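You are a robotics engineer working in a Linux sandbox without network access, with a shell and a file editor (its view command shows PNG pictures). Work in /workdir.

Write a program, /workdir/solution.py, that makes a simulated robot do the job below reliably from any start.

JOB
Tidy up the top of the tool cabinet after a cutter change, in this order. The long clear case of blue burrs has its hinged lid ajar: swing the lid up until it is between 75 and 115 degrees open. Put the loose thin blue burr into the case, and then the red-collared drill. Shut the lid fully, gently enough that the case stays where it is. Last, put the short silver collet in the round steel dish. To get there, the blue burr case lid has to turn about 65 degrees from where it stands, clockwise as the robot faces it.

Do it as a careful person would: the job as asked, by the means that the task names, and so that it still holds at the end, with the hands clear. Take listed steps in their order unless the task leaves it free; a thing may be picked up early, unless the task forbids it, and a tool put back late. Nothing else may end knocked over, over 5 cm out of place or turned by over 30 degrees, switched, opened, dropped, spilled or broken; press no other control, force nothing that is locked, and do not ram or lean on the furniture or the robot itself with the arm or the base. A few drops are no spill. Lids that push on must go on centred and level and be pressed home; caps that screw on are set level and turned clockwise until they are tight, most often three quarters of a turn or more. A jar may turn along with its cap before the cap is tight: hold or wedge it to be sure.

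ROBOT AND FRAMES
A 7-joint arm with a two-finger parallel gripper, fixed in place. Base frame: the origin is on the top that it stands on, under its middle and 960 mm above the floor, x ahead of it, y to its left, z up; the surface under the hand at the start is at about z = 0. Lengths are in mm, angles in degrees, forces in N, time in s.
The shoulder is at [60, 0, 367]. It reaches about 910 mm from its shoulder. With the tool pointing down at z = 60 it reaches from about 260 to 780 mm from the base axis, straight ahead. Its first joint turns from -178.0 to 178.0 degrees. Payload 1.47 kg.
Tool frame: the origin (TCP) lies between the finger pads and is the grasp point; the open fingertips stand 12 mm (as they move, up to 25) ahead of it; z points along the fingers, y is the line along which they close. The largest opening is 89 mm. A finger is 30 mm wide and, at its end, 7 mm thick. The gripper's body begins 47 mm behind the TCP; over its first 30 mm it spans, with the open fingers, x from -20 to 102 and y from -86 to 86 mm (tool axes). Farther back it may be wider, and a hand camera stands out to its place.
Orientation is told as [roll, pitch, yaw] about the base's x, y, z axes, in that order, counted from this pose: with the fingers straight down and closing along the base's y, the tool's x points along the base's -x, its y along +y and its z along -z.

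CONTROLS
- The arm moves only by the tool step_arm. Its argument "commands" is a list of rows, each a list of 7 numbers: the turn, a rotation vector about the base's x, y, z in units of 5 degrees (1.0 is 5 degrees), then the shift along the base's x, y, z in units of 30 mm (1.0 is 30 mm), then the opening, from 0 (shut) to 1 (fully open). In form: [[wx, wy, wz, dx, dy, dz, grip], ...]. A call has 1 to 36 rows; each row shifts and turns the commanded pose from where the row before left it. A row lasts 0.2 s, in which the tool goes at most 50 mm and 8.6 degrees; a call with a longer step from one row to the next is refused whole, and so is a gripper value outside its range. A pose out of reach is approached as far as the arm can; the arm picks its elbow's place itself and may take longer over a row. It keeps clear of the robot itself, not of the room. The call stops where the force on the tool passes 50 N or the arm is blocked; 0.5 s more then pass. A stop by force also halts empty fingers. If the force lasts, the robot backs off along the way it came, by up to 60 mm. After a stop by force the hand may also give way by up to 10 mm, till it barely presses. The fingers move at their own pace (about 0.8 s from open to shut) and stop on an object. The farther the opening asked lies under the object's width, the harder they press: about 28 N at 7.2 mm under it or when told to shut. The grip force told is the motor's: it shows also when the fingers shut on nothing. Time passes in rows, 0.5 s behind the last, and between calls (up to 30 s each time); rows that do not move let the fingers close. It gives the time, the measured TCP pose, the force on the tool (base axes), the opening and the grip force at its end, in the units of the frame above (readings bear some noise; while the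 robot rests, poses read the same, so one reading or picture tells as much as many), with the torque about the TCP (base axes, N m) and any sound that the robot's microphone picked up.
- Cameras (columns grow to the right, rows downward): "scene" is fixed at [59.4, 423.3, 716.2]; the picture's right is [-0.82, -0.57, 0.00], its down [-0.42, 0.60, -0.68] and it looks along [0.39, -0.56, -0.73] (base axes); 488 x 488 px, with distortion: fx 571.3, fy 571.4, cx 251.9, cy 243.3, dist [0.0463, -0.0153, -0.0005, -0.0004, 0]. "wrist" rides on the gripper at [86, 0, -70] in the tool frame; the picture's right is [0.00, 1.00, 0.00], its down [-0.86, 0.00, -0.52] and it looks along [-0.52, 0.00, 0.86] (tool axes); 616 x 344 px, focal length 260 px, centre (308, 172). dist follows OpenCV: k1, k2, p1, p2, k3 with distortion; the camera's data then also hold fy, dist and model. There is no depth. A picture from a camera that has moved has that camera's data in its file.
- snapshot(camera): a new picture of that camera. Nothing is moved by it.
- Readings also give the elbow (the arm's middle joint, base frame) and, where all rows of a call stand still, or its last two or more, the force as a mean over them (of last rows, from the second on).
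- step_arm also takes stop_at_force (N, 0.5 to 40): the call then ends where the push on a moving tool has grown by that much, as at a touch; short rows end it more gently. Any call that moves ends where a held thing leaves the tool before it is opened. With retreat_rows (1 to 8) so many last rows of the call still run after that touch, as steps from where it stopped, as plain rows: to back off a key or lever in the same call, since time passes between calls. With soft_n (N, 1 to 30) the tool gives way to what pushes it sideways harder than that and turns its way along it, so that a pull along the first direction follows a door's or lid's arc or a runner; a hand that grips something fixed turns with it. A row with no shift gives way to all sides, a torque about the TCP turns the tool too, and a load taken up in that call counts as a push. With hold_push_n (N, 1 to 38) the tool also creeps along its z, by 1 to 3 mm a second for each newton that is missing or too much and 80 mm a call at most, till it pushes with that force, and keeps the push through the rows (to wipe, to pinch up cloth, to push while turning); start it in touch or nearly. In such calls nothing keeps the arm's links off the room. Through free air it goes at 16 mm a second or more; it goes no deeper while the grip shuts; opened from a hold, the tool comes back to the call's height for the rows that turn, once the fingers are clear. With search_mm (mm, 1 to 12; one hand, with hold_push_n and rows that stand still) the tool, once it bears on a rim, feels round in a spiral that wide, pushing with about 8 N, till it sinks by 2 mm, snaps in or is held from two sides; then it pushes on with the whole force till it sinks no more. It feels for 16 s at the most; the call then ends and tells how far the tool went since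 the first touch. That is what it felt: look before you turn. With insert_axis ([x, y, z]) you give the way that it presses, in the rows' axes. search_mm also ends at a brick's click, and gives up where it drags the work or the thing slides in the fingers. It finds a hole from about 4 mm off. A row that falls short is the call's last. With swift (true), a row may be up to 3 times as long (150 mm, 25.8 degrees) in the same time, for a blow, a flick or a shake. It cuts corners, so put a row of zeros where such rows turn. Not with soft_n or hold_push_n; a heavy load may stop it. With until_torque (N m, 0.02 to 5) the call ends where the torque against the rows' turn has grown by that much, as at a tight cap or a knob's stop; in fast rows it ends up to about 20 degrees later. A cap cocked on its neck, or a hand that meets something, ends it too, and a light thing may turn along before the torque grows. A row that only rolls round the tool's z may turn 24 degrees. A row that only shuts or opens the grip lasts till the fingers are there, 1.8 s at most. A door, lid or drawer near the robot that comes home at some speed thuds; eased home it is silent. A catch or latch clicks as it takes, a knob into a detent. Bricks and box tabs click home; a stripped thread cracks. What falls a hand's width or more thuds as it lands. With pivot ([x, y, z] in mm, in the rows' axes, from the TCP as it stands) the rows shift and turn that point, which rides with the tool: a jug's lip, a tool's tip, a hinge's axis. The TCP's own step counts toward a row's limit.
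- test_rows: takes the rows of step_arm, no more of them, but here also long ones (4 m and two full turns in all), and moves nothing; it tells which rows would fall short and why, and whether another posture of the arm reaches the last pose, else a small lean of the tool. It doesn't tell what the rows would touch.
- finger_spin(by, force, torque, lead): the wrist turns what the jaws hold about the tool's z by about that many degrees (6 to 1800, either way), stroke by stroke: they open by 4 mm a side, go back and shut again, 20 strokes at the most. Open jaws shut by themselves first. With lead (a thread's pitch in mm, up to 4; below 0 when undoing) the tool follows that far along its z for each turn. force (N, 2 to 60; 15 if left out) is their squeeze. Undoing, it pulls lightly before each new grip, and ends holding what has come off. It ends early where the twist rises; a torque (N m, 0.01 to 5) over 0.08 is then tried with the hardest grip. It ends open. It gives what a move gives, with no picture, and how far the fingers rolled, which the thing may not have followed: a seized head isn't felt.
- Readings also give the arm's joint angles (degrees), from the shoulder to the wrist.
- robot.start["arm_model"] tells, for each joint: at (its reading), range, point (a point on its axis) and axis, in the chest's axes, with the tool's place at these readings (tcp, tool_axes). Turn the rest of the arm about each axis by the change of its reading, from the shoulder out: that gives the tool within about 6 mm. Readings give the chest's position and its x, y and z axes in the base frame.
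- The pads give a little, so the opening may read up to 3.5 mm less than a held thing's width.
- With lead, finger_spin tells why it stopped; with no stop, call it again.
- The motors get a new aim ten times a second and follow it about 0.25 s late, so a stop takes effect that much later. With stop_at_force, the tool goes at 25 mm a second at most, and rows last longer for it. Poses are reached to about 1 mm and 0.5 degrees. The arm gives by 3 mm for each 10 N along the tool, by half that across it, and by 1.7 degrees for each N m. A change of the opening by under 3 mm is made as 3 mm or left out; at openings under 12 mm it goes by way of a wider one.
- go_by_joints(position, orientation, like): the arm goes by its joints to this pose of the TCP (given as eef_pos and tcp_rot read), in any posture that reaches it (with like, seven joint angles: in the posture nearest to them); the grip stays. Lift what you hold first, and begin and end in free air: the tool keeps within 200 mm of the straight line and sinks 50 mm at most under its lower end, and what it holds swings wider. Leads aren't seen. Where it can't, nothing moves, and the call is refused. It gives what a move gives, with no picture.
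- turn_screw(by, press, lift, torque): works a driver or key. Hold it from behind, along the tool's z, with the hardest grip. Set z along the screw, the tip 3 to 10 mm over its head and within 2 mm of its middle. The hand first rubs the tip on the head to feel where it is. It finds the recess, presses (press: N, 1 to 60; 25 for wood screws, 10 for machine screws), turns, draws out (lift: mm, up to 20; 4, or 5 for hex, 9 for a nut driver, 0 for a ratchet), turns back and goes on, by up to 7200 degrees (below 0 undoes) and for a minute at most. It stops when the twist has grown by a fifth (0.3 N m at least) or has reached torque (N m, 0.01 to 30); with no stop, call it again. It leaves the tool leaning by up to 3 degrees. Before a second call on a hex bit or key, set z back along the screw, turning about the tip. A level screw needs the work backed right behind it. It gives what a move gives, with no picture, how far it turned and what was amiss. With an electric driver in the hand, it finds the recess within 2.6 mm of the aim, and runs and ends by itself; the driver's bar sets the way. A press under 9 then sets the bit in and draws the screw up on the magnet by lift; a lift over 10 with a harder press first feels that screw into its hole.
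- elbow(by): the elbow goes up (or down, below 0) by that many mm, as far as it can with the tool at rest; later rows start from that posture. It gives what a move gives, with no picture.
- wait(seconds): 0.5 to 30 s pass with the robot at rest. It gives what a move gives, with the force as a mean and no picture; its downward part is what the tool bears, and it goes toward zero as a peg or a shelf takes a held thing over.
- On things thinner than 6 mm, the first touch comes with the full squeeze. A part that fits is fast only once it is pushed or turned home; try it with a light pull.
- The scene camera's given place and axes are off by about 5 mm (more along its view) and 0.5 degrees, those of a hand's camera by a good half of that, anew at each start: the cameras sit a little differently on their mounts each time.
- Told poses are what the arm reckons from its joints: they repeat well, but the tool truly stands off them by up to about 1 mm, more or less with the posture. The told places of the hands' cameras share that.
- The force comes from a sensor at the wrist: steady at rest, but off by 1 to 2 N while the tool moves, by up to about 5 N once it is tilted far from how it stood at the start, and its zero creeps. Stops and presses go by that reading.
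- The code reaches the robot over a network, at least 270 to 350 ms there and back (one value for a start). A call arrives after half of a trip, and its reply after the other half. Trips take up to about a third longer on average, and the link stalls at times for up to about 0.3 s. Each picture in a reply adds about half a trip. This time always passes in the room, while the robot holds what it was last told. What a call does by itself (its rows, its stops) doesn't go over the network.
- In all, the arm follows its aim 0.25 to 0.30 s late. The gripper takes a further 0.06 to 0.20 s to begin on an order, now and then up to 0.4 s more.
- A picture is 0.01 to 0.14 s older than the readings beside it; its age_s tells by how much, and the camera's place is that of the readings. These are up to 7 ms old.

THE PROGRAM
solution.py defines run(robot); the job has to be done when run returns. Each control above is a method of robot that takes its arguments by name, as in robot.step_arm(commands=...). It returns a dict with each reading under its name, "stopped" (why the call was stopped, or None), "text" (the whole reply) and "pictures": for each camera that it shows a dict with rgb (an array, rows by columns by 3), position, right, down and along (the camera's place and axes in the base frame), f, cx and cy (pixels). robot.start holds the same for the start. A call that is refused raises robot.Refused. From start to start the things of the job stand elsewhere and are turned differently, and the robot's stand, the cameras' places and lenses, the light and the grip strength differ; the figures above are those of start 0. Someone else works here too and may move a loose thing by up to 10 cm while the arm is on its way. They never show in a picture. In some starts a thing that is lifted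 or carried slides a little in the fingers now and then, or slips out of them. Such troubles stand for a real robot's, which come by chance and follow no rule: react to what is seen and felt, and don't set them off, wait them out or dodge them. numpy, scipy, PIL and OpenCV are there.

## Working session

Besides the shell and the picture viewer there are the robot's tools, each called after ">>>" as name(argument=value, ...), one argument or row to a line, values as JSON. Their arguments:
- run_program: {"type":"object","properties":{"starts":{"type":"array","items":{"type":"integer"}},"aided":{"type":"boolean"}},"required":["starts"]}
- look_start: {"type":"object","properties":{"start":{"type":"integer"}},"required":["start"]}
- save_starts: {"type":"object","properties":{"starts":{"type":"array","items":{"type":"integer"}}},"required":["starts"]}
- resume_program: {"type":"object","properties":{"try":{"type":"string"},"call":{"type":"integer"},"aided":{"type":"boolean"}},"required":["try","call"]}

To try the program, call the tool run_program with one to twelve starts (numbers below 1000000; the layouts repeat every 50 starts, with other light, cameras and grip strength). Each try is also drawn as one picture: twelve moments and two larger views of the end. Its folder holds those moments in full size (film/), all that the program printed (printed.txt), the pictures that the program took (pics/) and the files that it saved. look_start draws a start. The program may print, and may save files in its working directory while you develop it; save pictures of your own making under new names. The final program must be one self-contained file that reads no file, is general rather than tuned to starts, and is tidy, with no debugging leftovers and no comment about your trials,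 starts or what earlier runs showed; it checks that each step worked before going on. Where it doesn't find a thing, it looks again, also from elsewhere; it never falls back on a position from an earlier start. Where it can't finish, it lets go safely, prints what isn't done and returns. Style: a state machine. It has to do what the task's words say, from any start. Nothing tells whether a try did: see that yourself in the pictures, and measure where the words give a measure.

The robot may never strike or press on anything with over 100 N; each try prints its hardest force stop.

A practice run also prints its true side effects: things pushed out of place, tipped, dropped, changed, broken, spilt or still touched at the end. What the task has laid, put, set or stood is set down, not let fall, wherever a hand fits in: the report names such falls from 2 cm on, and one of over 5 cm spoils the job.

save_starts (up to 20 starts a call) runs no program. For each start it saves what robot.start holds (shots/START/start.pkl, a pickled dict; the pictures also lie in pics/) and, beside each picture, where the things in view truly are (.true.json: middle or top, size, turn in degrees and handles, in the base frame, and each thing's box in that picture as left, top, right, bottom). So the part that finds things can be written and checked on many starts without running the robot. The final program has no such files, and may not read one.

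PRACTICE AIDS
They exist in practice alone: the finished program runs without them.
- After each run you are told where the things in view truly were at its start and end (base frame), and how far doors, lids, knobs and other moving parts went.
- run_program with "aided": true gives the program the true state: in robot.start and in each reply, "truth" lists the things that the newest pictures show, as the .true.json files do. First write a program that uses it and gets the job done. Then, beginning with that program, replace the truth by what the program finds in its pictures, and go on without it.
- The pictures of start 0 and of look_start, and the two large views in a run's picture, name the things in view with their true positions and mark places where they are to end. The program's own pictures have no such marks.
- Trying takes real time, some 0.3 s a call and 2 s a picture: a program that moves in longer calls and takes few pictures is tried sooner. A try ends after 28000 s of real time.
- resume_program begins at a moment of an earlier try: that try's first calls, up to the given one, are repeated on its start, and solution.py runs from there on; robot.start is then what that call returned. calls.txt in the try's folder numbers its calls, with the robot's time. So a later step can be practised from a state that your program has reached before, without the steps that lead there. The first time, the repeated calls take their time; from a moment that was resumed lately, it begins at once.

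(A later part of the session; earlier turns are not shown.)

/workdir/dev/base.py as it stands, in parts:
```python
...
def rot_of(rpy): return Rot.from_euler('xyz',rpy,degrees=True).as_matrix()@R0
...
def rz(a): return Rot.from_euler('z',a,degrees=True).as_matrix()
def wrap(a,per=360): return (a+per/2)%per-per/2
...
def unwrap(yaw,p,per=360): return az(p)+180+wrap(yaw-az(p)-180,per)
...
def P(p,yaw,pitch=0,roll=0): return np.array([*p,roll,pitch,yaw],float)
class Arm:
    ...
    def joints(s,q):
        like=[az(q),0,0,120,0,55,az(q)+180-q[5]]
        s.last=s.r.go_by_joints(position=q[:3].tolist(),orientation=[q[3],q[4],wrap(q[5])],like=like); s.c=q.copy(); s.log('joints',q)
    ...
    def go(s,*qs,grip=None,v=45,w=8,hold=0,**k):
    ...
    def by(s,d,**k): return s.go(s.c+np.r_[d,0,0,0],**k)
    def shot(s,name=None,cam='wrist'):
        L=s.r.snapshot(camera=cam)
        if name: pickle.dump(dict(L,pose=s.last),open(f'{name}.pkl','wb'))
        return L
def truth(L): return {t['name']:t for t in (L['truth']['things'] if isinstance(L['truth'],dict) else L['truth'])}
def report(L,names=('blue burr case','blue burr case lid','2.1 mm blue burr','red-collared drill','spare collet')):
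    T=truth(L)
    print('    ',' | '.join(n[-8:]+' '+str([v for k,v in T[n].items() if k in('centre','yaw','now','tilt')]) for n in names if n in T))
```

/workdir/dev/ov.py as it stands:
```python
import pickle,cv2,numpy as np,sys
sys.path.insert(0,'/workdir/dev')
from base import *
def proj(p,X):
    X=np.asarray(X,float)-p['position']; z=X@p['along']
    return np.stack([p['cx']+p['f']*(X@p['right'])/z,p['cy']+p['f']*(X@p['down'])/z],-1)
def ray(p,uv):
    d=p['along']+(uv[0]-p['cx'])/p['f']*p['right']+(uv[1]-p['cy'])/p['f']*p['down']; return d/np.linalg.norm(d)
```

>>> run_program(
  starts=[0],
  aided=true,
)

```text
start 0: the program ran to its end; ended at 37 s after 104 calls; force stops 0; side effects: none; picture: runs/010_start0/film.png
truly, at the start (base frame, mm): blue burr case lid middle [420.0, 77.0, 28.0], turned to 29.9 degrees (shut 0.0, open 175.0); 2.1 mm blue burr middle [430.0, 220.0, 1.0], turned 180.0 degrees; blue burr case middle [417.0, 83.0, 7.0], turned 28.0 degrees; red-collared drill middle [350.0, 220.0, 3.0], turned 180.0 degrees; spare collet middle [350.0, -11.0, 5.0], turned 180.0 degrees; screw dish middle [487.0, -110.0, 11.0], turned -12.0 degrees; 1.8 mm blue burr middle [435.0, 88.0, 7.0], turned 28.0 degrees; 1.7 mm blue burr middle [429.0, 84.0, 7.0], turned 28.0 degrees; 1.6 mm blue burr middle [422.0, 81.0, 7.0], turned 28.0 degrees; 1.5 mm blue burr middle [416.0, 78.0, 7.0], turned 28.0 degrees; 1.4 mm blue burr middle [409.0, 74.0, 7.0], turned 28.0 degrees; 1.2 mm blue burr middle [403.0, 71.0, 7.0], turned 28.0 degrees; collared gold burr middle [396.0, 67.0, 7.0], turned 28.0 degrees; 1.0 mm blue burr middle [390.0, 64.0, 7.0], turned 28.0 degrees; spare nut middle [484.0, -87.0, 4.0], turned 8.0 degrees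; spare nut middle [470.0, -96.0, 4.0], turned -12.0 degrees
truly, at the end (base frame, mm): blue burr case lid middle [420.0, 77.0, 28.0], turned to 29.9 degrees (shut 0.0, open 175.0); 2.1 mm blue burr middle [430.0, 220.0, 1.0], turned 180.0 degrees; blue burr case middle [417.0, 83.0, 7.0], turned 28.0 degrees; red-collared drill middle [350.0, 220.0, 3.0], turned 180.0 degrees; spare collet middle [350.0, -11.0, 5.0], turned 180.0 degrees; screw dish middle [487.0, -110.0, 11.0], turned -12.0 degrees; 1.0 mm blue burr middle [390.0, 64.0, 7.0], turned 28.0 degrees; collared gold burr middle [396.0, 67.0, 7.0], turned 28.0 degrees; 1.2 mm blue burr middle [403.0, 71.0, 7.0], turned 28.0 degrees; 1.4 mm blue burr middle [409.0, 74.0, 7.0], turned 28.0 degrees; 1.5 mm blue burr middle [416.0, 78.0, 7.0], turned 28.0 degrees; 1.6 mm blue burr middle [422.0, 81.0, 7.0], turned 28.0 degrees; 1.7 mm blue burr middle [429.0, 84.0, 7.0], turned 28.0 degrees; 1.8 mm blue burr middle [435.0, 88.0, 7.0], turned 28.0 degrees; spare nut middle [470.0, -96.0, 4.0], turned -12.0 degrees; spare nut middle [484.0, -87.0, 4.0], turned 8.0 degrees
truly, parts that move: blue burr case lid turns from 0 (shut) to 175 (open) degrees: 29.9 at the start, 29.9 to 29.9 on the way, 29.9 at the end
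every row is in reach
90 390 -45 [ 0.71  0.   -0.71] every row is in reach
90 390 -35 [ 0.57  0.   -0.82] every row is in reach
90 390 -25 [ 0.42  0.   -0.91] every row is in reach
90 360 -45 [ 0.71  0.   -0.71] would fall short: row 3 (row 3: joint 5 at its end (1 is at the shoulder); short by 25.0 mm and 1.0 degrees; another posture of the arm reaches the la
90 360 -35 [ 0.57  0.   -0.82] every row is in reach
90 360 -25 [ 0.42  0.   -0.91] every row is in reach
90 330 -45 [ 0.71  0.   -0.71] would fall short: row 3 (row 3: joint 5 at its end (1 is at the shoulder); short by 53.0 mm and 0.0 degrees; no clear posture reaches the last pose fr
90 330 -35 [ 0.57  0.   -0.82] every row is in reach
90 330 -25 [ 0.42  0.   -0.91] every row is in reach
90 300 -45 [ 0.71  0.   -0.71] would fall short: row 3 (row 3: joint 5 at its end (1 is at the shoulder); short by 78.0 mm and 0.0 degrees; no clear posture reaches the last pose fr
90 300 -35 [ 0.57  0.   -0.82] would fall short: row 3 (row 3: the arm would meet the robot's body; short by 6.0 mm and 0.0 degrees; no clear posture reaches the last pose from here
90 300 -25 [ 0.42  0.   -0.91] every row is in reach
270 420 -45 [ 0.71  0.   -0.71] every row is in reach
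270 420 -35 [ 0.57  0.   -0.82] every row is in reach
270 420 -25 [ 0.42  0.   -0.91] every row is in reach
270 390 -45 [ 0.71  0.   -0.71] every row is in reach
270 390 -35 [ 0.57  0.   -0.82] every row is in reach
270 390 -25 [ 0.42  0.   -0.91] every row is in reach
270 360 -45 [ 0.71  0.   -0.71] would fall short: row 3 (row 3: joint 5, 7 at its end (1 is at the shoulder); short by 25.0 mm and 1.0 degrees; another posture of the arm reaches the
270 360 -35 [ 0.57  0.   -0.82] every row is in reach
270 360 -25 [ 0.42  0.   -0.91] every row is in reach
270 330 -45 [ 0.71  0.   -0.71] would fall short: row 3 (row 3: joint 5 at its end (1 is at the shoulder); short by 53.0 mm and 0.0 degrees; no clear posture reaches the last pose fr
270 330 -35 [ 0.57  0.   -0.82] every row is in reach
270 330 -25 [ 0.42  0.   -0.91] every row is in reach
270 300 -45 [ 0.71  0.   -0.71] would fall short: row 3 (row 3: joint 5 at its end (1 is at the shoulder); short by 78.0 mm and 0.0 degrees; no clear posture reaches the last pose fr
270 300 -35 [ 0.57  0.   -0.82] would fall short: row 3 (row 3: the arm would meet the robot's body; short by 6.0 mm and 0.0 degrees; no clear posture reaches the last pose from here
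270 300 -25 [ 0.42  0.   -0.91] every row is in reach
```

```bash
cd /workdir; sed -n 3,4p runs/010_start0/printed.txt | cut -c1-900; sed -n 5,75p runs/010_start0/printed.txt | awk '$3==0||$3==10||$3==20||$3==30' | sed 's/\[.*\]//; s/would fall short: //; s/(1 is at the shoulder)//' | cut -c1-110 | head -30
```

```text
{'stopped': None, 'text': 'every row is in reach', 'every row is in reach': '', 'truth': [{'name': 'blue burr case lid', 'centre': [420.0, 77.0, 28.0], 'handles': [[409.0, 98.0, 40.0]], 'moves': 'turns', 'axis': [0.88, 0.47, 0.0], 'pivot': [429.0, 59.0, 8.0], 'now': 29.9, 'shut_open': [0.0, 175.0]}, {'name': '2.1 mm blue burr', 'centre': [430.0, 220.0, 1.0], 'size': [3.0, 3.0, 38.0], 'yaw': 180.0, 'tilt': 90, 'foot_top_z': [0.0, 3.0]}, {'name': 'blue burr case', 'centre': [417.0, 83.0, 7.0], 'size': [84.0, 52.0, 14.0], 'yaw': 28.0, 'tilt': 0, 'foot_top_z': [0.0, 14.0]}, {'name': 'red-collared drill', 'centre': [350.0, 220.0, 3.0], 'size': [7.0, 6.0, 38.0], 'yaw': 180.0, 'tilt': 90, 'foot_top_z': [-2.0, 8.0]}, {'name': 'spare collet', 'centre': [350.0, -11.0, 5.0], 'size': [11.0, 10.0, 18.0], 'yaw': 180.0, 'tilt': 90, 'foot_top_z': [0.0, 10.0]}, {'name': 'screw dish', 'centre': [487.0, -1
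{'stopped': None, 'text': 'every row is in reach', 'every row is in reach': '', 'truth': [{'name': 'blue burr case lid', 'centre': [420.0, 77.0, 28.0], 'handles': [[409.0, 98.0, 40.0]], 'moves': 'turns', 'axis': [0.88, 0.47, 0.0], 'pivot': [429.0, 59.0, 8.0], 'now': 29.9, 'shut_open': [0.0, 175.0]}, {'name': '2.1 mm blue burr', 'centre': [430.0, 220.0, 1.0], 'size': [3.0, 3.0, 38.0], 'yaw': 180.0, 'tilt': 90, 'foot_top_z': [0.0, 3.0]}, {'name': 'blue burr case', 'centre': [417.0, 83.0, 7.0], 'size': [84.0, 52.0, 14.0], 'yaw': 28.0, 'tilt': 0, 'foot_top_z': [0.0, 14.0]}, {'name': 'red-collared drill', 'centre': [350.0, 220.0, 3.0], 'size': [7.0, 6.0, 38.0], 'yaw': 180.0, 'tilt': 90, 'foot_top_z': [-2.0, 8.0]}, {'name': 'spare collet', 'centre': [350.0, -11.0, 5.0], 'size': [11.0, 10.0, 18.0], 'yaw': 180.0, 'tilt': 90, 'foot_top_z': [0.0, 10.0]}, {'name': 'screw dish', 'centre': [487.0, -1
180 300 0  every row is in reach
180 300 10  every row is in reach
180 300 20  every row is in reach
180 300 30  every row is in reach
180 280 0  every row is in reach
180 280 10  every row is in reach
180 280 20  every row is in reach
180 280 30  every row is in reach
180 260 0  every row is in reach
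180 260 10  every row is in reach
180 260 20  every row is in reach
180 260 30  every row is in reach
180 240 0  every row is in reach
180 240 10  every row is in reach
180 240 20  every row is in reach
180 240 30  every row is in reach
180 220 0  every row is in reach
180 220 10  every row is in reach
180 220 20  every row is in reach
180 220 30  every row is in reach
180 200 0  every row is in reach
180 200 10  every row is in reach
180 200 20  every row is in reach
180 200 30  every row is in reach
180 190 0  row 2 (row 2: the arm would meet the robot's body; short by 11.0 mm and 0.0 degrees; no clear postu
180 190 10  every row is in reach
180 190 20  every row is in reach
180 190 30  every row is in reach
270 300 0  every row is in reach
270 300 10  every row is in reach
```

```bash
cd /workdir; cat > dev/e7.py <<'E'
def run(robot):
    a=Arm(robot)
    T=truth(robot.start)
    st={}
    def upd(L):
        T.update(truth(L)); report(L,['blue burr case','blue burr case lid'])
        st['c']=np.array(T['blue burr case']['centre'])*[1,1,0]; st['yaw']=T['blue burr case']['yaw']; st['phi']=T['blue burr case lid']['now']
    upd(robot.start)
    W=lambda v:st['c']+rz(st['yaw'])@np.array(v,float)
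    c,yaw=st['c'],st['yaw']
    psi0=unwrap(yaw,c,180); sg=1 if abs(wrap(psi0-yaw))<90 else -1
    psi=lambda:psi0+wrap(st['yaw']-yaw)
    def hook(phi,th,off=0,d=6):
        roll=-sg*th; R=rot_of([roll,0,psi()])
        C=W([0,-26.7+52.3*np.cos(np.radians(phi)),8.2+52.3*np.sin(np.radians(phi))])
        return P(C-R@np.array([0,-sg*(7+off),25-d]),psi(),0,roll)
    def push(phi,th,off=0,r=46):
        roll=sg*th; R=rot_of([roll,0,psi()]); f=np.radians(phi); h=8+off
        C=W([0,-26.7+r*np.cos(f)-h*np.sin(f),8.2+r*np.sin(f)+h*np.cos(f)])
        return P(C-R@np.array([0,sg*7,25]),psi(),0,roll)
    a.joints(P(W([0,60,250]),psi()))
    a.go(grip=0)
    a.log=lambda *x:None
    for t0 in (30,20,10,30):
        f0=st['phi']; print('theta',t0)
        q=hook(f0,t0,7,-12); a.go(q+[0,0,60,0,0,0],q)
        a.go(hook(f0,t0,7),v=6)
        th=lambda phi:np.interp(phi,[50,85],[t0,0])
        a.go(hook(f0,t0,4),hook(f0,t0,2),*[hook(f,th(f)) for f in np.arange(f0,106,2.5)])
        a.go(hook(105,0,12),v=6); a.by([0,0,50]); upd(a.shot())
        f0=st['phi']
        th=lambda phi:np.interp(phi,[0,60,95,110],[0,15,25,35])
        q=push(f0,th(f0),8); a.go(q+[0,0,40,0,0,0],q)
        a.go(push(f0,th(f0),4),*[push(f,th(f)) for f in np.arange(f0,29,-2.5)]); a.by([0,0,60]); upd(a.shot())
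E
cat dev/base.py dev/e7.py > solution.py
```

```text
(no output)
```

>>> run_program(
  starts=[0,37],
  aided=true,
)

```text
start 0: the program ran to its end; ended at 81 s after 42 calls; force stops 0; side effects: none; picture: runs/011_start0/film.png
truly, at the start (base frame, mm): blue burr case lid middle [420.0, 77.0, 28.0], turned to 29.9 degrees (shut 0.0, open 175.0); 2.1 mm blue burr middle [430.0, 220.0, 1.0], turned 180.0 degrees; blue burr case middle [417.0, 83.0, 7.0], turned 28.0 degrees; red-collared drill middle [350.0, 220.0, 3.0], turned 180.0 degrees; spare collet middle [350.0, -11.0, 5.0], turned 180.0 degrees; screw dish middle [487.0, -110.0, 11.0], turned -12.0 degrees; 1.8 mm blue burr middle [435.0, 88.0, 7.0], turned 28.0 degrees; 1.7 mm blue burr middle [429.0, 84.0, 7.0], turned 28.0 degrees; 1.6 mm blue burr middle [422.0, 81.0, 7.0], turned 28.0 degrees; 1.5 mm blue burr middle [416.0, 78.0, 7.0], turned 28.0 degrees; 1.4 mm blue burr middle [409.0, 74.0, 7.0], turned 28.0 degrees; 1.2 mm blue burr middle [403.0, 71.0, 7.0], turned 28.0 degrees; collared gold burr middle [396.0, 67.0, 7.0], turned 28.0 degrees; 1.0 mm blue burr middle [390.0, 64.0, 7.0], turned 28.0 degrees; spare nut middle [484.0, -87.0, 4.0], turned 8.0 degrees; spare nut middle [470.0, -96.0, 4.0], turned -12.0 degrees
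truly, at the end (base frame, mm): blue burr case lid middle [435.0, 46.0, 28.0], turned to 31.6 degrees (shut 0.0, open 175.0); 2.1 mm blue burr middle [430.0, 220.0, 1.0], turned 180.0 degrees; blue burr case middle [432.0, 52.0, 7.0], turned 28.0 degrees; red-collared drill middle [350.0, 220.0, 3.0], turned 180.0 degrees; spare collet middle [350.0, -11.0, 5.0], turned 180.0 degrees; screw dish middle [487.0, -110.0, 11.0], turned -12.0 degrees; 1.6 mm blue burr middle [437.0, 51.0, 7.0], turned 28.0 degrees; 1.5 mm blue burr middle [430.0, 48.0, 7.0], turned 28.0 degrees; 1.7 mm blue burr middle [443.0, 55.0, 7.0], turned 28.0 degrees; 1.4 mm blue burr middle [423.0, 44.0, 7.0], turned 28.0 degrees; 1.8 mm blue burr middle [450.0, 58.0, 7.0], turned 28.0 degrees; 1.2 mm blue burr middle [417.0, 40.0, 7.0], turned 28.0 degrees; collared gold burr middle [411.0, 37.0, 7.0], turned 28.0 degrees; 1.0 mm blue burr middle [404.0, 33.0, 7.0], turned 28.0 degrees; spare nut middle [484.0, -87.0, 4.0], turned 8.0 degrees; spare nut middle [470.0, -96.0, 4.0], turned -12.0 degrees
truly, parts that move: blue burr case lid turns from 0 (shut) to 175 (open) degrees: 29.9 at the start, 29.9 to 39.2 on the way, 31.6 at the end; top tool cabinet drawer slides from 0 (shut) to 375 (open) mm: 0 at the start, 0 to 0 on the way, 0 at the end
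     urr case [[417.0, 83.0, 7.0], 28.0, 0] | case lid [[420.0, 77.0, 28.0], 29.9]
joints [388.8, 136.0, 250.0, 0.0, 0.0, 208.0] -> [388.4, 136.1, 249.4] [-0.2, 0.1, -152.0] F [0.1, 0.3, -0.3] gap 88.8 0.1 J [24, -15, -1, 147, 0, 48, -5] t 3.5 None [] []
go [388.8, 136.0, 250.0, 0.0, 0.0, 208.0] -> [388.5, 136.1, 249.6] [-0.2, 0.1, -151.9] F [0.0, 0.1, -0.3] gap 0.0 22.5 J [24, -15, -1, 147, 0, 48, -5] t 5.4 None [] []
theta 30
     urr case [[421.0, 74.0, 7.0], 28.0, 0] | case lid [[424.0, 69.0, 28.0], 29.9]
     urr case [[421.0, 74.0, 7.0], 28.0, 0] | case lid [[424.0, 69.0, 28.0], 29.9]
theta 20
     urr case [[424.0, 67.0, 7.0], 28.0, 0] | case lid [[427.0, 61.0, 28.0], 30.4]
     urr case [[424.0, 67.0, 7.0], 28.0, 0] | case lid [[427.0, 61.0, 28.0], 30.4]
theta 10
     urr case [[427.0, 62.0, 7.0], 28.0, 0] | case lid [[430.0, 55.0, 28.0], 30.6]
     urr case [[427.0, 62.0, 7.0], 28.0, 0] | case lid [[430.0, 55.0, 28.0], 30.6]
theta 30
     urr case [[432.0, 52.0, 7.0], 28.0, 0] | case lid [[436.0, 43.0, 31.0], 39.2]
     urr case [[432.0, 52.0, 7.0], 28.0, 0] | case lid [[435.0, 46.0, 28.0], 31.6]

start 37: the program ran to its end; ended at 88 s after 42 calls; force stops 0; side effects: none; picture: runs/011_start37/film.png
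truly, at the start (base frame, mm): blue burr case lid middle [351.0, 113.0, 28.0], turned to 29.9 degrees (shut 0.0, open 175.0); 2.1 mm blue burr middle [380.0, 270.0, 1.0], turned 180.0 degrees; blue burr case middle [345.0, 110.0, 7.0], turned 117.0 degrees; red-collared drill middle [300.0, 270.0, 3.0], turned 180.0 degrees; spare collet middle [300.0, 39.0, 5.0], turned 180.0 degrees; screw dish middle [463.0, -21.0, 11.0], turned 142.0 degrees; 1.8 mm blue burr middle [340.0, 128.0, 7.0], turned 117.0 degrees; 1.7 mm blue burr middle [343.0, 122.0, 7.0], turned 117.0 degrees; 1.6 mm blue burr middle [347.0, 115.0, 7.0], turned 117.0 degrees; 1.5 mm blue burr middle [350.0, 108.0, 7.0], turned 117.0 degrees; 1.4 mm blue burr middle [354.0, 102.0, 7.0], turned 117.0 degrees; 1.2 mm blue burr middle [357.0, 95.0, 7.0], turned 117.0 degrees; collared gold burr middle [360.0, 89.0, 7.0], turned 117.0 degrees; 1.0 mm blue burr middle [364.0, 82.0, 7.0], turned 117.0 degrees
truly, at the end (base frame, mm): blue burr case lid middle [381.0, 129.0, 29.0], turned to 33.1 degrees (shut 0.0, open 175.0); 2.1 mm blue burr middle [380.0, 270.0, 1.0], turned 180.0 degrees; blue burr case middle [374.0, 125.0, 7.0], turned 117.0 degrees; red-collared drill middle [300.0, 270.0, 3.0], turned 180.0 degrees; spare collet middle [300.0, 39.0, 5.0], turned 180.0 degrees; screw dish middle [463.0, -21.0, 11.0], turned 142.0 degrees; 1.5 mm blue burr middle [379.0, 124.0, 7.0], turned 117.0 degrees; 1.6 mm blue burr middle [376.0, 130.0, 7.0], turned 117.0 degrees; 1.4 mm blue burr middle [382.0, 117.0, 7.0], turned 117.0 degrees; 1.7 mm blue burr middle [372.0, 137.0, 7.0], turned 117.0 degrees; 1.2 mm blue burr middle [386.0, 110.0, 7.0], turned 117.0 degrees; 1.8 mm blue burr middle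 [369.0, 143.0, 7.0], turned 117.0 degrees; collared gold burr middle [389.0, 104.0, 7.0], turned 117.0 degrees; 1.0 mm blue burr middle [393.0, 97.0, 7.0], turned 117.0 degrees; spare nut middle [456.0, -43.0, 4.0], turned 162.0 degrees; spare nut middle [483.0, -30.0, 4.0], turned -178.0 degrees
truly, parts that move: blue burr case lid turns from 0 (shut) to 175 (open) degrees: 29.9 at the start, 29.7 to 43 on the way, 33.1 at the end
     urr case [[345.0, 110.0, 7.0], 117.0, 0] | case lid [[351.0, 113.0, 28.0], 29.9]
joints [291.5, 82.8, 250.0, 0.0, 0.0, 117.0] -> [291.0, 82.3, 249.8] [0.0, -0.1, 117.0] F [0.0, 0.1, 0.1] gap 88.7 0.1 J [0, -45, 20, 165, 16, 59, 68] t 5.0 None [] []
go [291.5, 82.8, 250.0, 0.0, 0.0, 117.0] -> [291.1, 82.5, 249.8] [0.0, -0.1, 117.1] F [-0.1, 0.1, 0.2] gap 0.0 22.4 J [0, -44, 20, 165, 16, 59, 68] t 6.8 None [] []
theta 30
SHORT (np.float64(112.07686913838612), 11.802558128188968)
     urr case [[353.0, 114.0, 7.0], 117.0, 0] | case lid [[358.0, 117.0, 28.0], 29.7]
     urr case [[353.0, 114.0, 7.0], 117.0, 0] | case lid [[358.0, 117.0, 28.0], 29.7]
theta 20
     urr case [[359.0, 117.0, 7.0], 117.0, 0] | case lid [[365.0, 120.0, 28.0], 30.6]
     urr case [[359.0, 117.0, 7.0], 117.0, 0] | case lid [[365.0, 120.0, 28.0], 30.6]
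theta 10
     urr case [[364.0, 120.0, 7.0], 117.0, 0] | case lid [[371.0, 123.0, 28.0], 31.2]
     urr case [[364.0, 120.0, 7.0], 117.0, 0] | case lid [[371.0, 123.0, 28.0], 31.2]
theta 30
     urr case [[374.0, 125.0, 7.0], 117.0, 0] | case lid [[385.0, 131.0, 32.0], 43.0]
     urr case [[374.0, 125.0, 7.0], 117.0, 0] | case lid [[381.0, 129.0, 29.0], 33.1]
```

```bash
cd /workdir; python3 - <<'E'
s=open('dev/e7.py').read()
s=s.replace("""        return P(C-R@np.array([0,-sg*(7+off),25-d]),psi(),0,roll)""","""        return P(C-R@np.array([0,sg*(33.5-off),19.4-d]),psi(),0,roll)""")
s=s.replace("a.go(grip=0)\n","")
s=s.replace("    a.joints(P(W([0,60,250]),psi()))\n    ","    a.joints(P(W([0,60,250]),psi()))\n")
s=s.replace("for t0 in (30,20,10,30):\n","for t0 in (35,25,15,0):\n        a.go(grip=67/88.8)\n")
s=s.replace("        q=push(f0","        a.go(grip=0); q=push(f0")
open('dev/e7.py','w').write(s); print(s[900:])
E
cat dev/base.py dev/e7.py > solution.py
```

```text
,8.2+r*np.sin(f)+h*np.cos(f)])
        return P(C-R@np.array([0,sg*7,25]),psi(),0,roll)
    a.joints(P(W([0,60,250]),psi()))
    a.log=lambda *x:None
    for t0 in (35,25,15,0):
        a.go(grip=67/88.8)
        f0=st['phi']; print('theta',t0)
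        q=hook(f0,t0,7,-12); a.go(q+[0,0,60,0,0,0],q)
        a.go(hook(f0,t0,7),v=6)
        th=lambda phi:np.interp(phi,[50,85],[t0,0])
        a.go(hook(f0,t0,4),hook(f0,t0,2),*[hook(f,th(f)) for f in np.arange(f0,106,2.5)])
        a.go(hook(105,0,12),v=6); a.by([0,0,50]); upd(a.shot())
        f0=st['phi']
        th=lambda phi:np.interp(phi,[0,60,95,110],[0,15,25,35])
        a.go(grip=0); q=push(f0,th(f0),8); a.go(q+[0,0,40,0,0,0],q)
        a.go(push(f0,th(f0),4),*[push(f,th(f)) for f in np.arange(f0,29,-2.5)]); a.by([0,0,60]); upd(a.shot())
```

>>> run_program(
  starts=[0],
  aided=true,
)

```text
start 0: the program ran to its end; ended at 110 s after 49 calls; force stops 0; side effects: blue case was pushed out of place; picture: runs/012_start0/film.png
truly, at the start (base frame, mm): blue burr case lid middle [420.0, 77.0, 28.0], turned to 29.9 degrees (shut 0.0, open 175.0); 2.1 mm blue burr middle [430.0, 220.0, 1.0], turned 180.0 degrees; blue burr case middle [417.0, 83.0, 7.0], turned 28.0 degrees; red-collared drill middle [350.0, 220.0, 3.0], turned 180.0 degrees; spare collet middle [350.0, -11.0, 5.0], turned 180.0 degrees; screw dish middle [487.0, -110.0, 11.0], turned -12.0 degrees; 1.8 mm blue burr middle [435.0, 88.0, 7.0], turned 28.0 degrees; 1.7 mm blue burr middle [429.0, 84.0, 7.0], turned 28.0 degrees; 1.6 mm blue burr middle [422.0, 81.0, 7.0], turned 28.0 degrees; 1.5 mm blue burr middle [416.0, 78.0, 7.0], turned 28.0 degrees; 1.4 mm blue burr middle [409.0, 74.0, 7.0], turned 28.0 degrees; 1.2 mm blue burr middle [403.0, 71.0, 7.0], turned 28.0 degrees; collared gold burr middle [396.0, 67.0, 7.0], turned 28.0 degrees; 1.0 mm blue burr middle [390.0, 64.0, 7.0], turned 28.0 degrees; spare nut middle [484.0, -87.0, 4.0], turned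 8.0 degrees; spare nut middle [470.0, -96.0, 4.0], turned -12.0 degrees
truly, at the end (base frame, mm): blue burr case lid middle [444.0, 26.0, 29.0], turned to 32.6 degrees (shut 0.0, open 175.0); 2.1 mm blue burr middle [430.0, 220.0, 1.0], turned 180.0 degrees; blue burr case middle [441.0, 33.0, 7.0], turned 28.0 degrees; red-collared drill middle [350.0, 220.0, 3.0], turned 180.0 degrees; spare collet middle [350.0, -11.0, 5.0], turned 180.0 degrees; screw dish middle [487.0, -110.0, 11.0], turned -12.0 degrees; 1.6 mm blue burr middle [445.0, 32.0, 7.0], turned 28.0 degrees; 1.5 mm blue burr middle [439.0, 28.0, 7.0], turned 28.0 degrees; 1.7 mm blue burr middle [452.0, 35.0, 7.0], turned 28.0 degrees; 1.4 mm blue burr middle [432.0, 25.0, 7.0], turned 28.0 degrees; 1.8 mm blue burr middle [459.0, 39.0, 7.0], turned 28.0 degrees; 1.2 mm blue burr middle [426.0, 21.0, 7.0], turned 28.0 degrees; collared gold burr middle [419.0, 18.0, 7.0], turned 28.0 degrees; 1.0 mm blue burr middle [413.0, 14.0, 7.0], turned 28.0 degrees; spare nut middle [484.0, -87.0, 4.0], turned 8.0 degrees; spare nut middle [470.0, -96.0, 4.0], turned -12.0 degrees
truly, parts that move: blue burr case lid turns from 0 (shut) to 175 (open) degrees: 29.9 at the start, 29.9 to 100.2 on the way, 32.6 at the end
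     urr case [[417.0, 83.0, 7.0], 28.0, 0] | case lid [[420.0, 77.0, 28.0], 29.9]
joints [388.8, 136.0, 250.0, 0.0, 0.0, 208.0] -> [388.4, 135.7, 249.8] [0.1, 0.0, -152.1] F [-0.2, 0.0, -0.2] gap 88.8 0.1 J [24, -15, -1, 146, 0, 49, -4] t 3.5 None [] []
theta 35
     urr case [[418.0, 79.0, 7.0], 28.0, 0] | case lid [[436.0, 45.0, 33.0], 100.2]
     urr case [[418.0, 80.0, 7.0], 28.0, 0] | case lid [[422.0, 73.0, 29.0], 32.9]
theta 25
     urr case [[420.0, 74.0, 7.0], 28.0, 0] | case lid [[438.0, 41.0, 34.0], 96.5]
     urr case [[420.0, 74.0, 7.0], 28.0, 0] | case lid [[424.0, 67.0, 29.0], 33.0]
theta 15
     urr case [[425.0, 63.0, 7.0], 28.0, 0] | case lid [[441.0, 33.0, 35.0], 92.1]
     urr case [[424.0, 64.0, 7.0], 28.0, 0] | case lid [[428.0, 58.0, 28.0], 31.2]
theta 0
     urr case [[441.0, 33.0, 7.0], 28.0, 0] | case lid [[447.0, 22.0, 32.0], 45.8]
     urr case [[441.0, 33.0, 7.0], 28.0, 0] | case lid [[444.0, 26.0, 29.0], 32.6]
```

```bash
cd /workdir; ls runs/012_start0 runs/012_start0/pics; cat runs/012_start0/pics/002_wrist.json | head -c 900; echo; head -5 runs/012_start0/calls.txt | cut -c1-200; df -h . | tail -1
```

```text
runs/012_start0:
calls.txt
film
film.png
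pics
printed.txt
solution.py

runs/012_start0/pics:
000_scene.json
000_scene.png
000_wrist.json
000_wrist.png
010_wrist.json
010_wrist.png
017_wrist.json
017_wrist.png
026_wrist.json
026_wrist.png
033_wrist.json
033_wrist.png
042_wrist.json
042_wrist.png
049_wrist.json
049_wrist.png
058_wrist.json
058_wrist.png
064_wrist.json
064_wrist.png

1 3.5 s go_by_joints
2 5.0 s step_arm
3 7.2 s step_arm
4 8.7 s step_arm
5 16.2 s step_arm
/dev/vda        252G  1.6G   80G   2% /cat: runs/012_start0/pics/002_wrist.json: No such file or directory
```

```bash
cd /workdir; python3 - <<'E'
import pickle,numpy as np,json,cv2,sys
sys.path.insert(0,'dev')
from ov import *
def ortho(p,z,xs,ys):
    X=np.stack([xs,ys,xs*0+z],-1)-p['position']; zz=X@p['along']; zz=np.where(zz>1,zz,1e-3)
    u,v=X@p['right']/zz,X@p['down']/zz; r2=np.minimum(u*u+v*v,1); k=1+p['dist'][0]*r2+p['dist'][1]*r2*r2
    im=cv2.remap(p['rgb'][:,:,::-1],(p['cx']+p['f']*u*k).astype('f4'),(p['cy']+p['fy']*v*k).astype('f4'),cv2.INTER_LINEAR)
    return (255*(im/255.)**.6).astype('u1')
out=[]
for z in (0,-960):
  row=[]
  for i in (0,14,16,26,32):
    p=pickle.load(open(f'shots/{i}/start.pkl','rb'))['pictures']['scene']
    xs,ys=np.meshgrid(np.arange(-400,1200,4.),np.arange(600,-1400,-4.))
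    im=ortho(p,z,xs,ys)
    for g in range(-1400,1200,200):
        cv2.line(im,((g+400)//4,0),((g+400)//4,8 if g else 600),(0,255,0));cv2.line(im,(0,(600-g)//4),(8 if g else 650,(600-g)//4),(0,255,0))
    row.append(im)
  out.append(np.hstack(row))
cv2.imwrite('/tmp/a.png',np.vstack(out))
E
```

```text
(no output)
```

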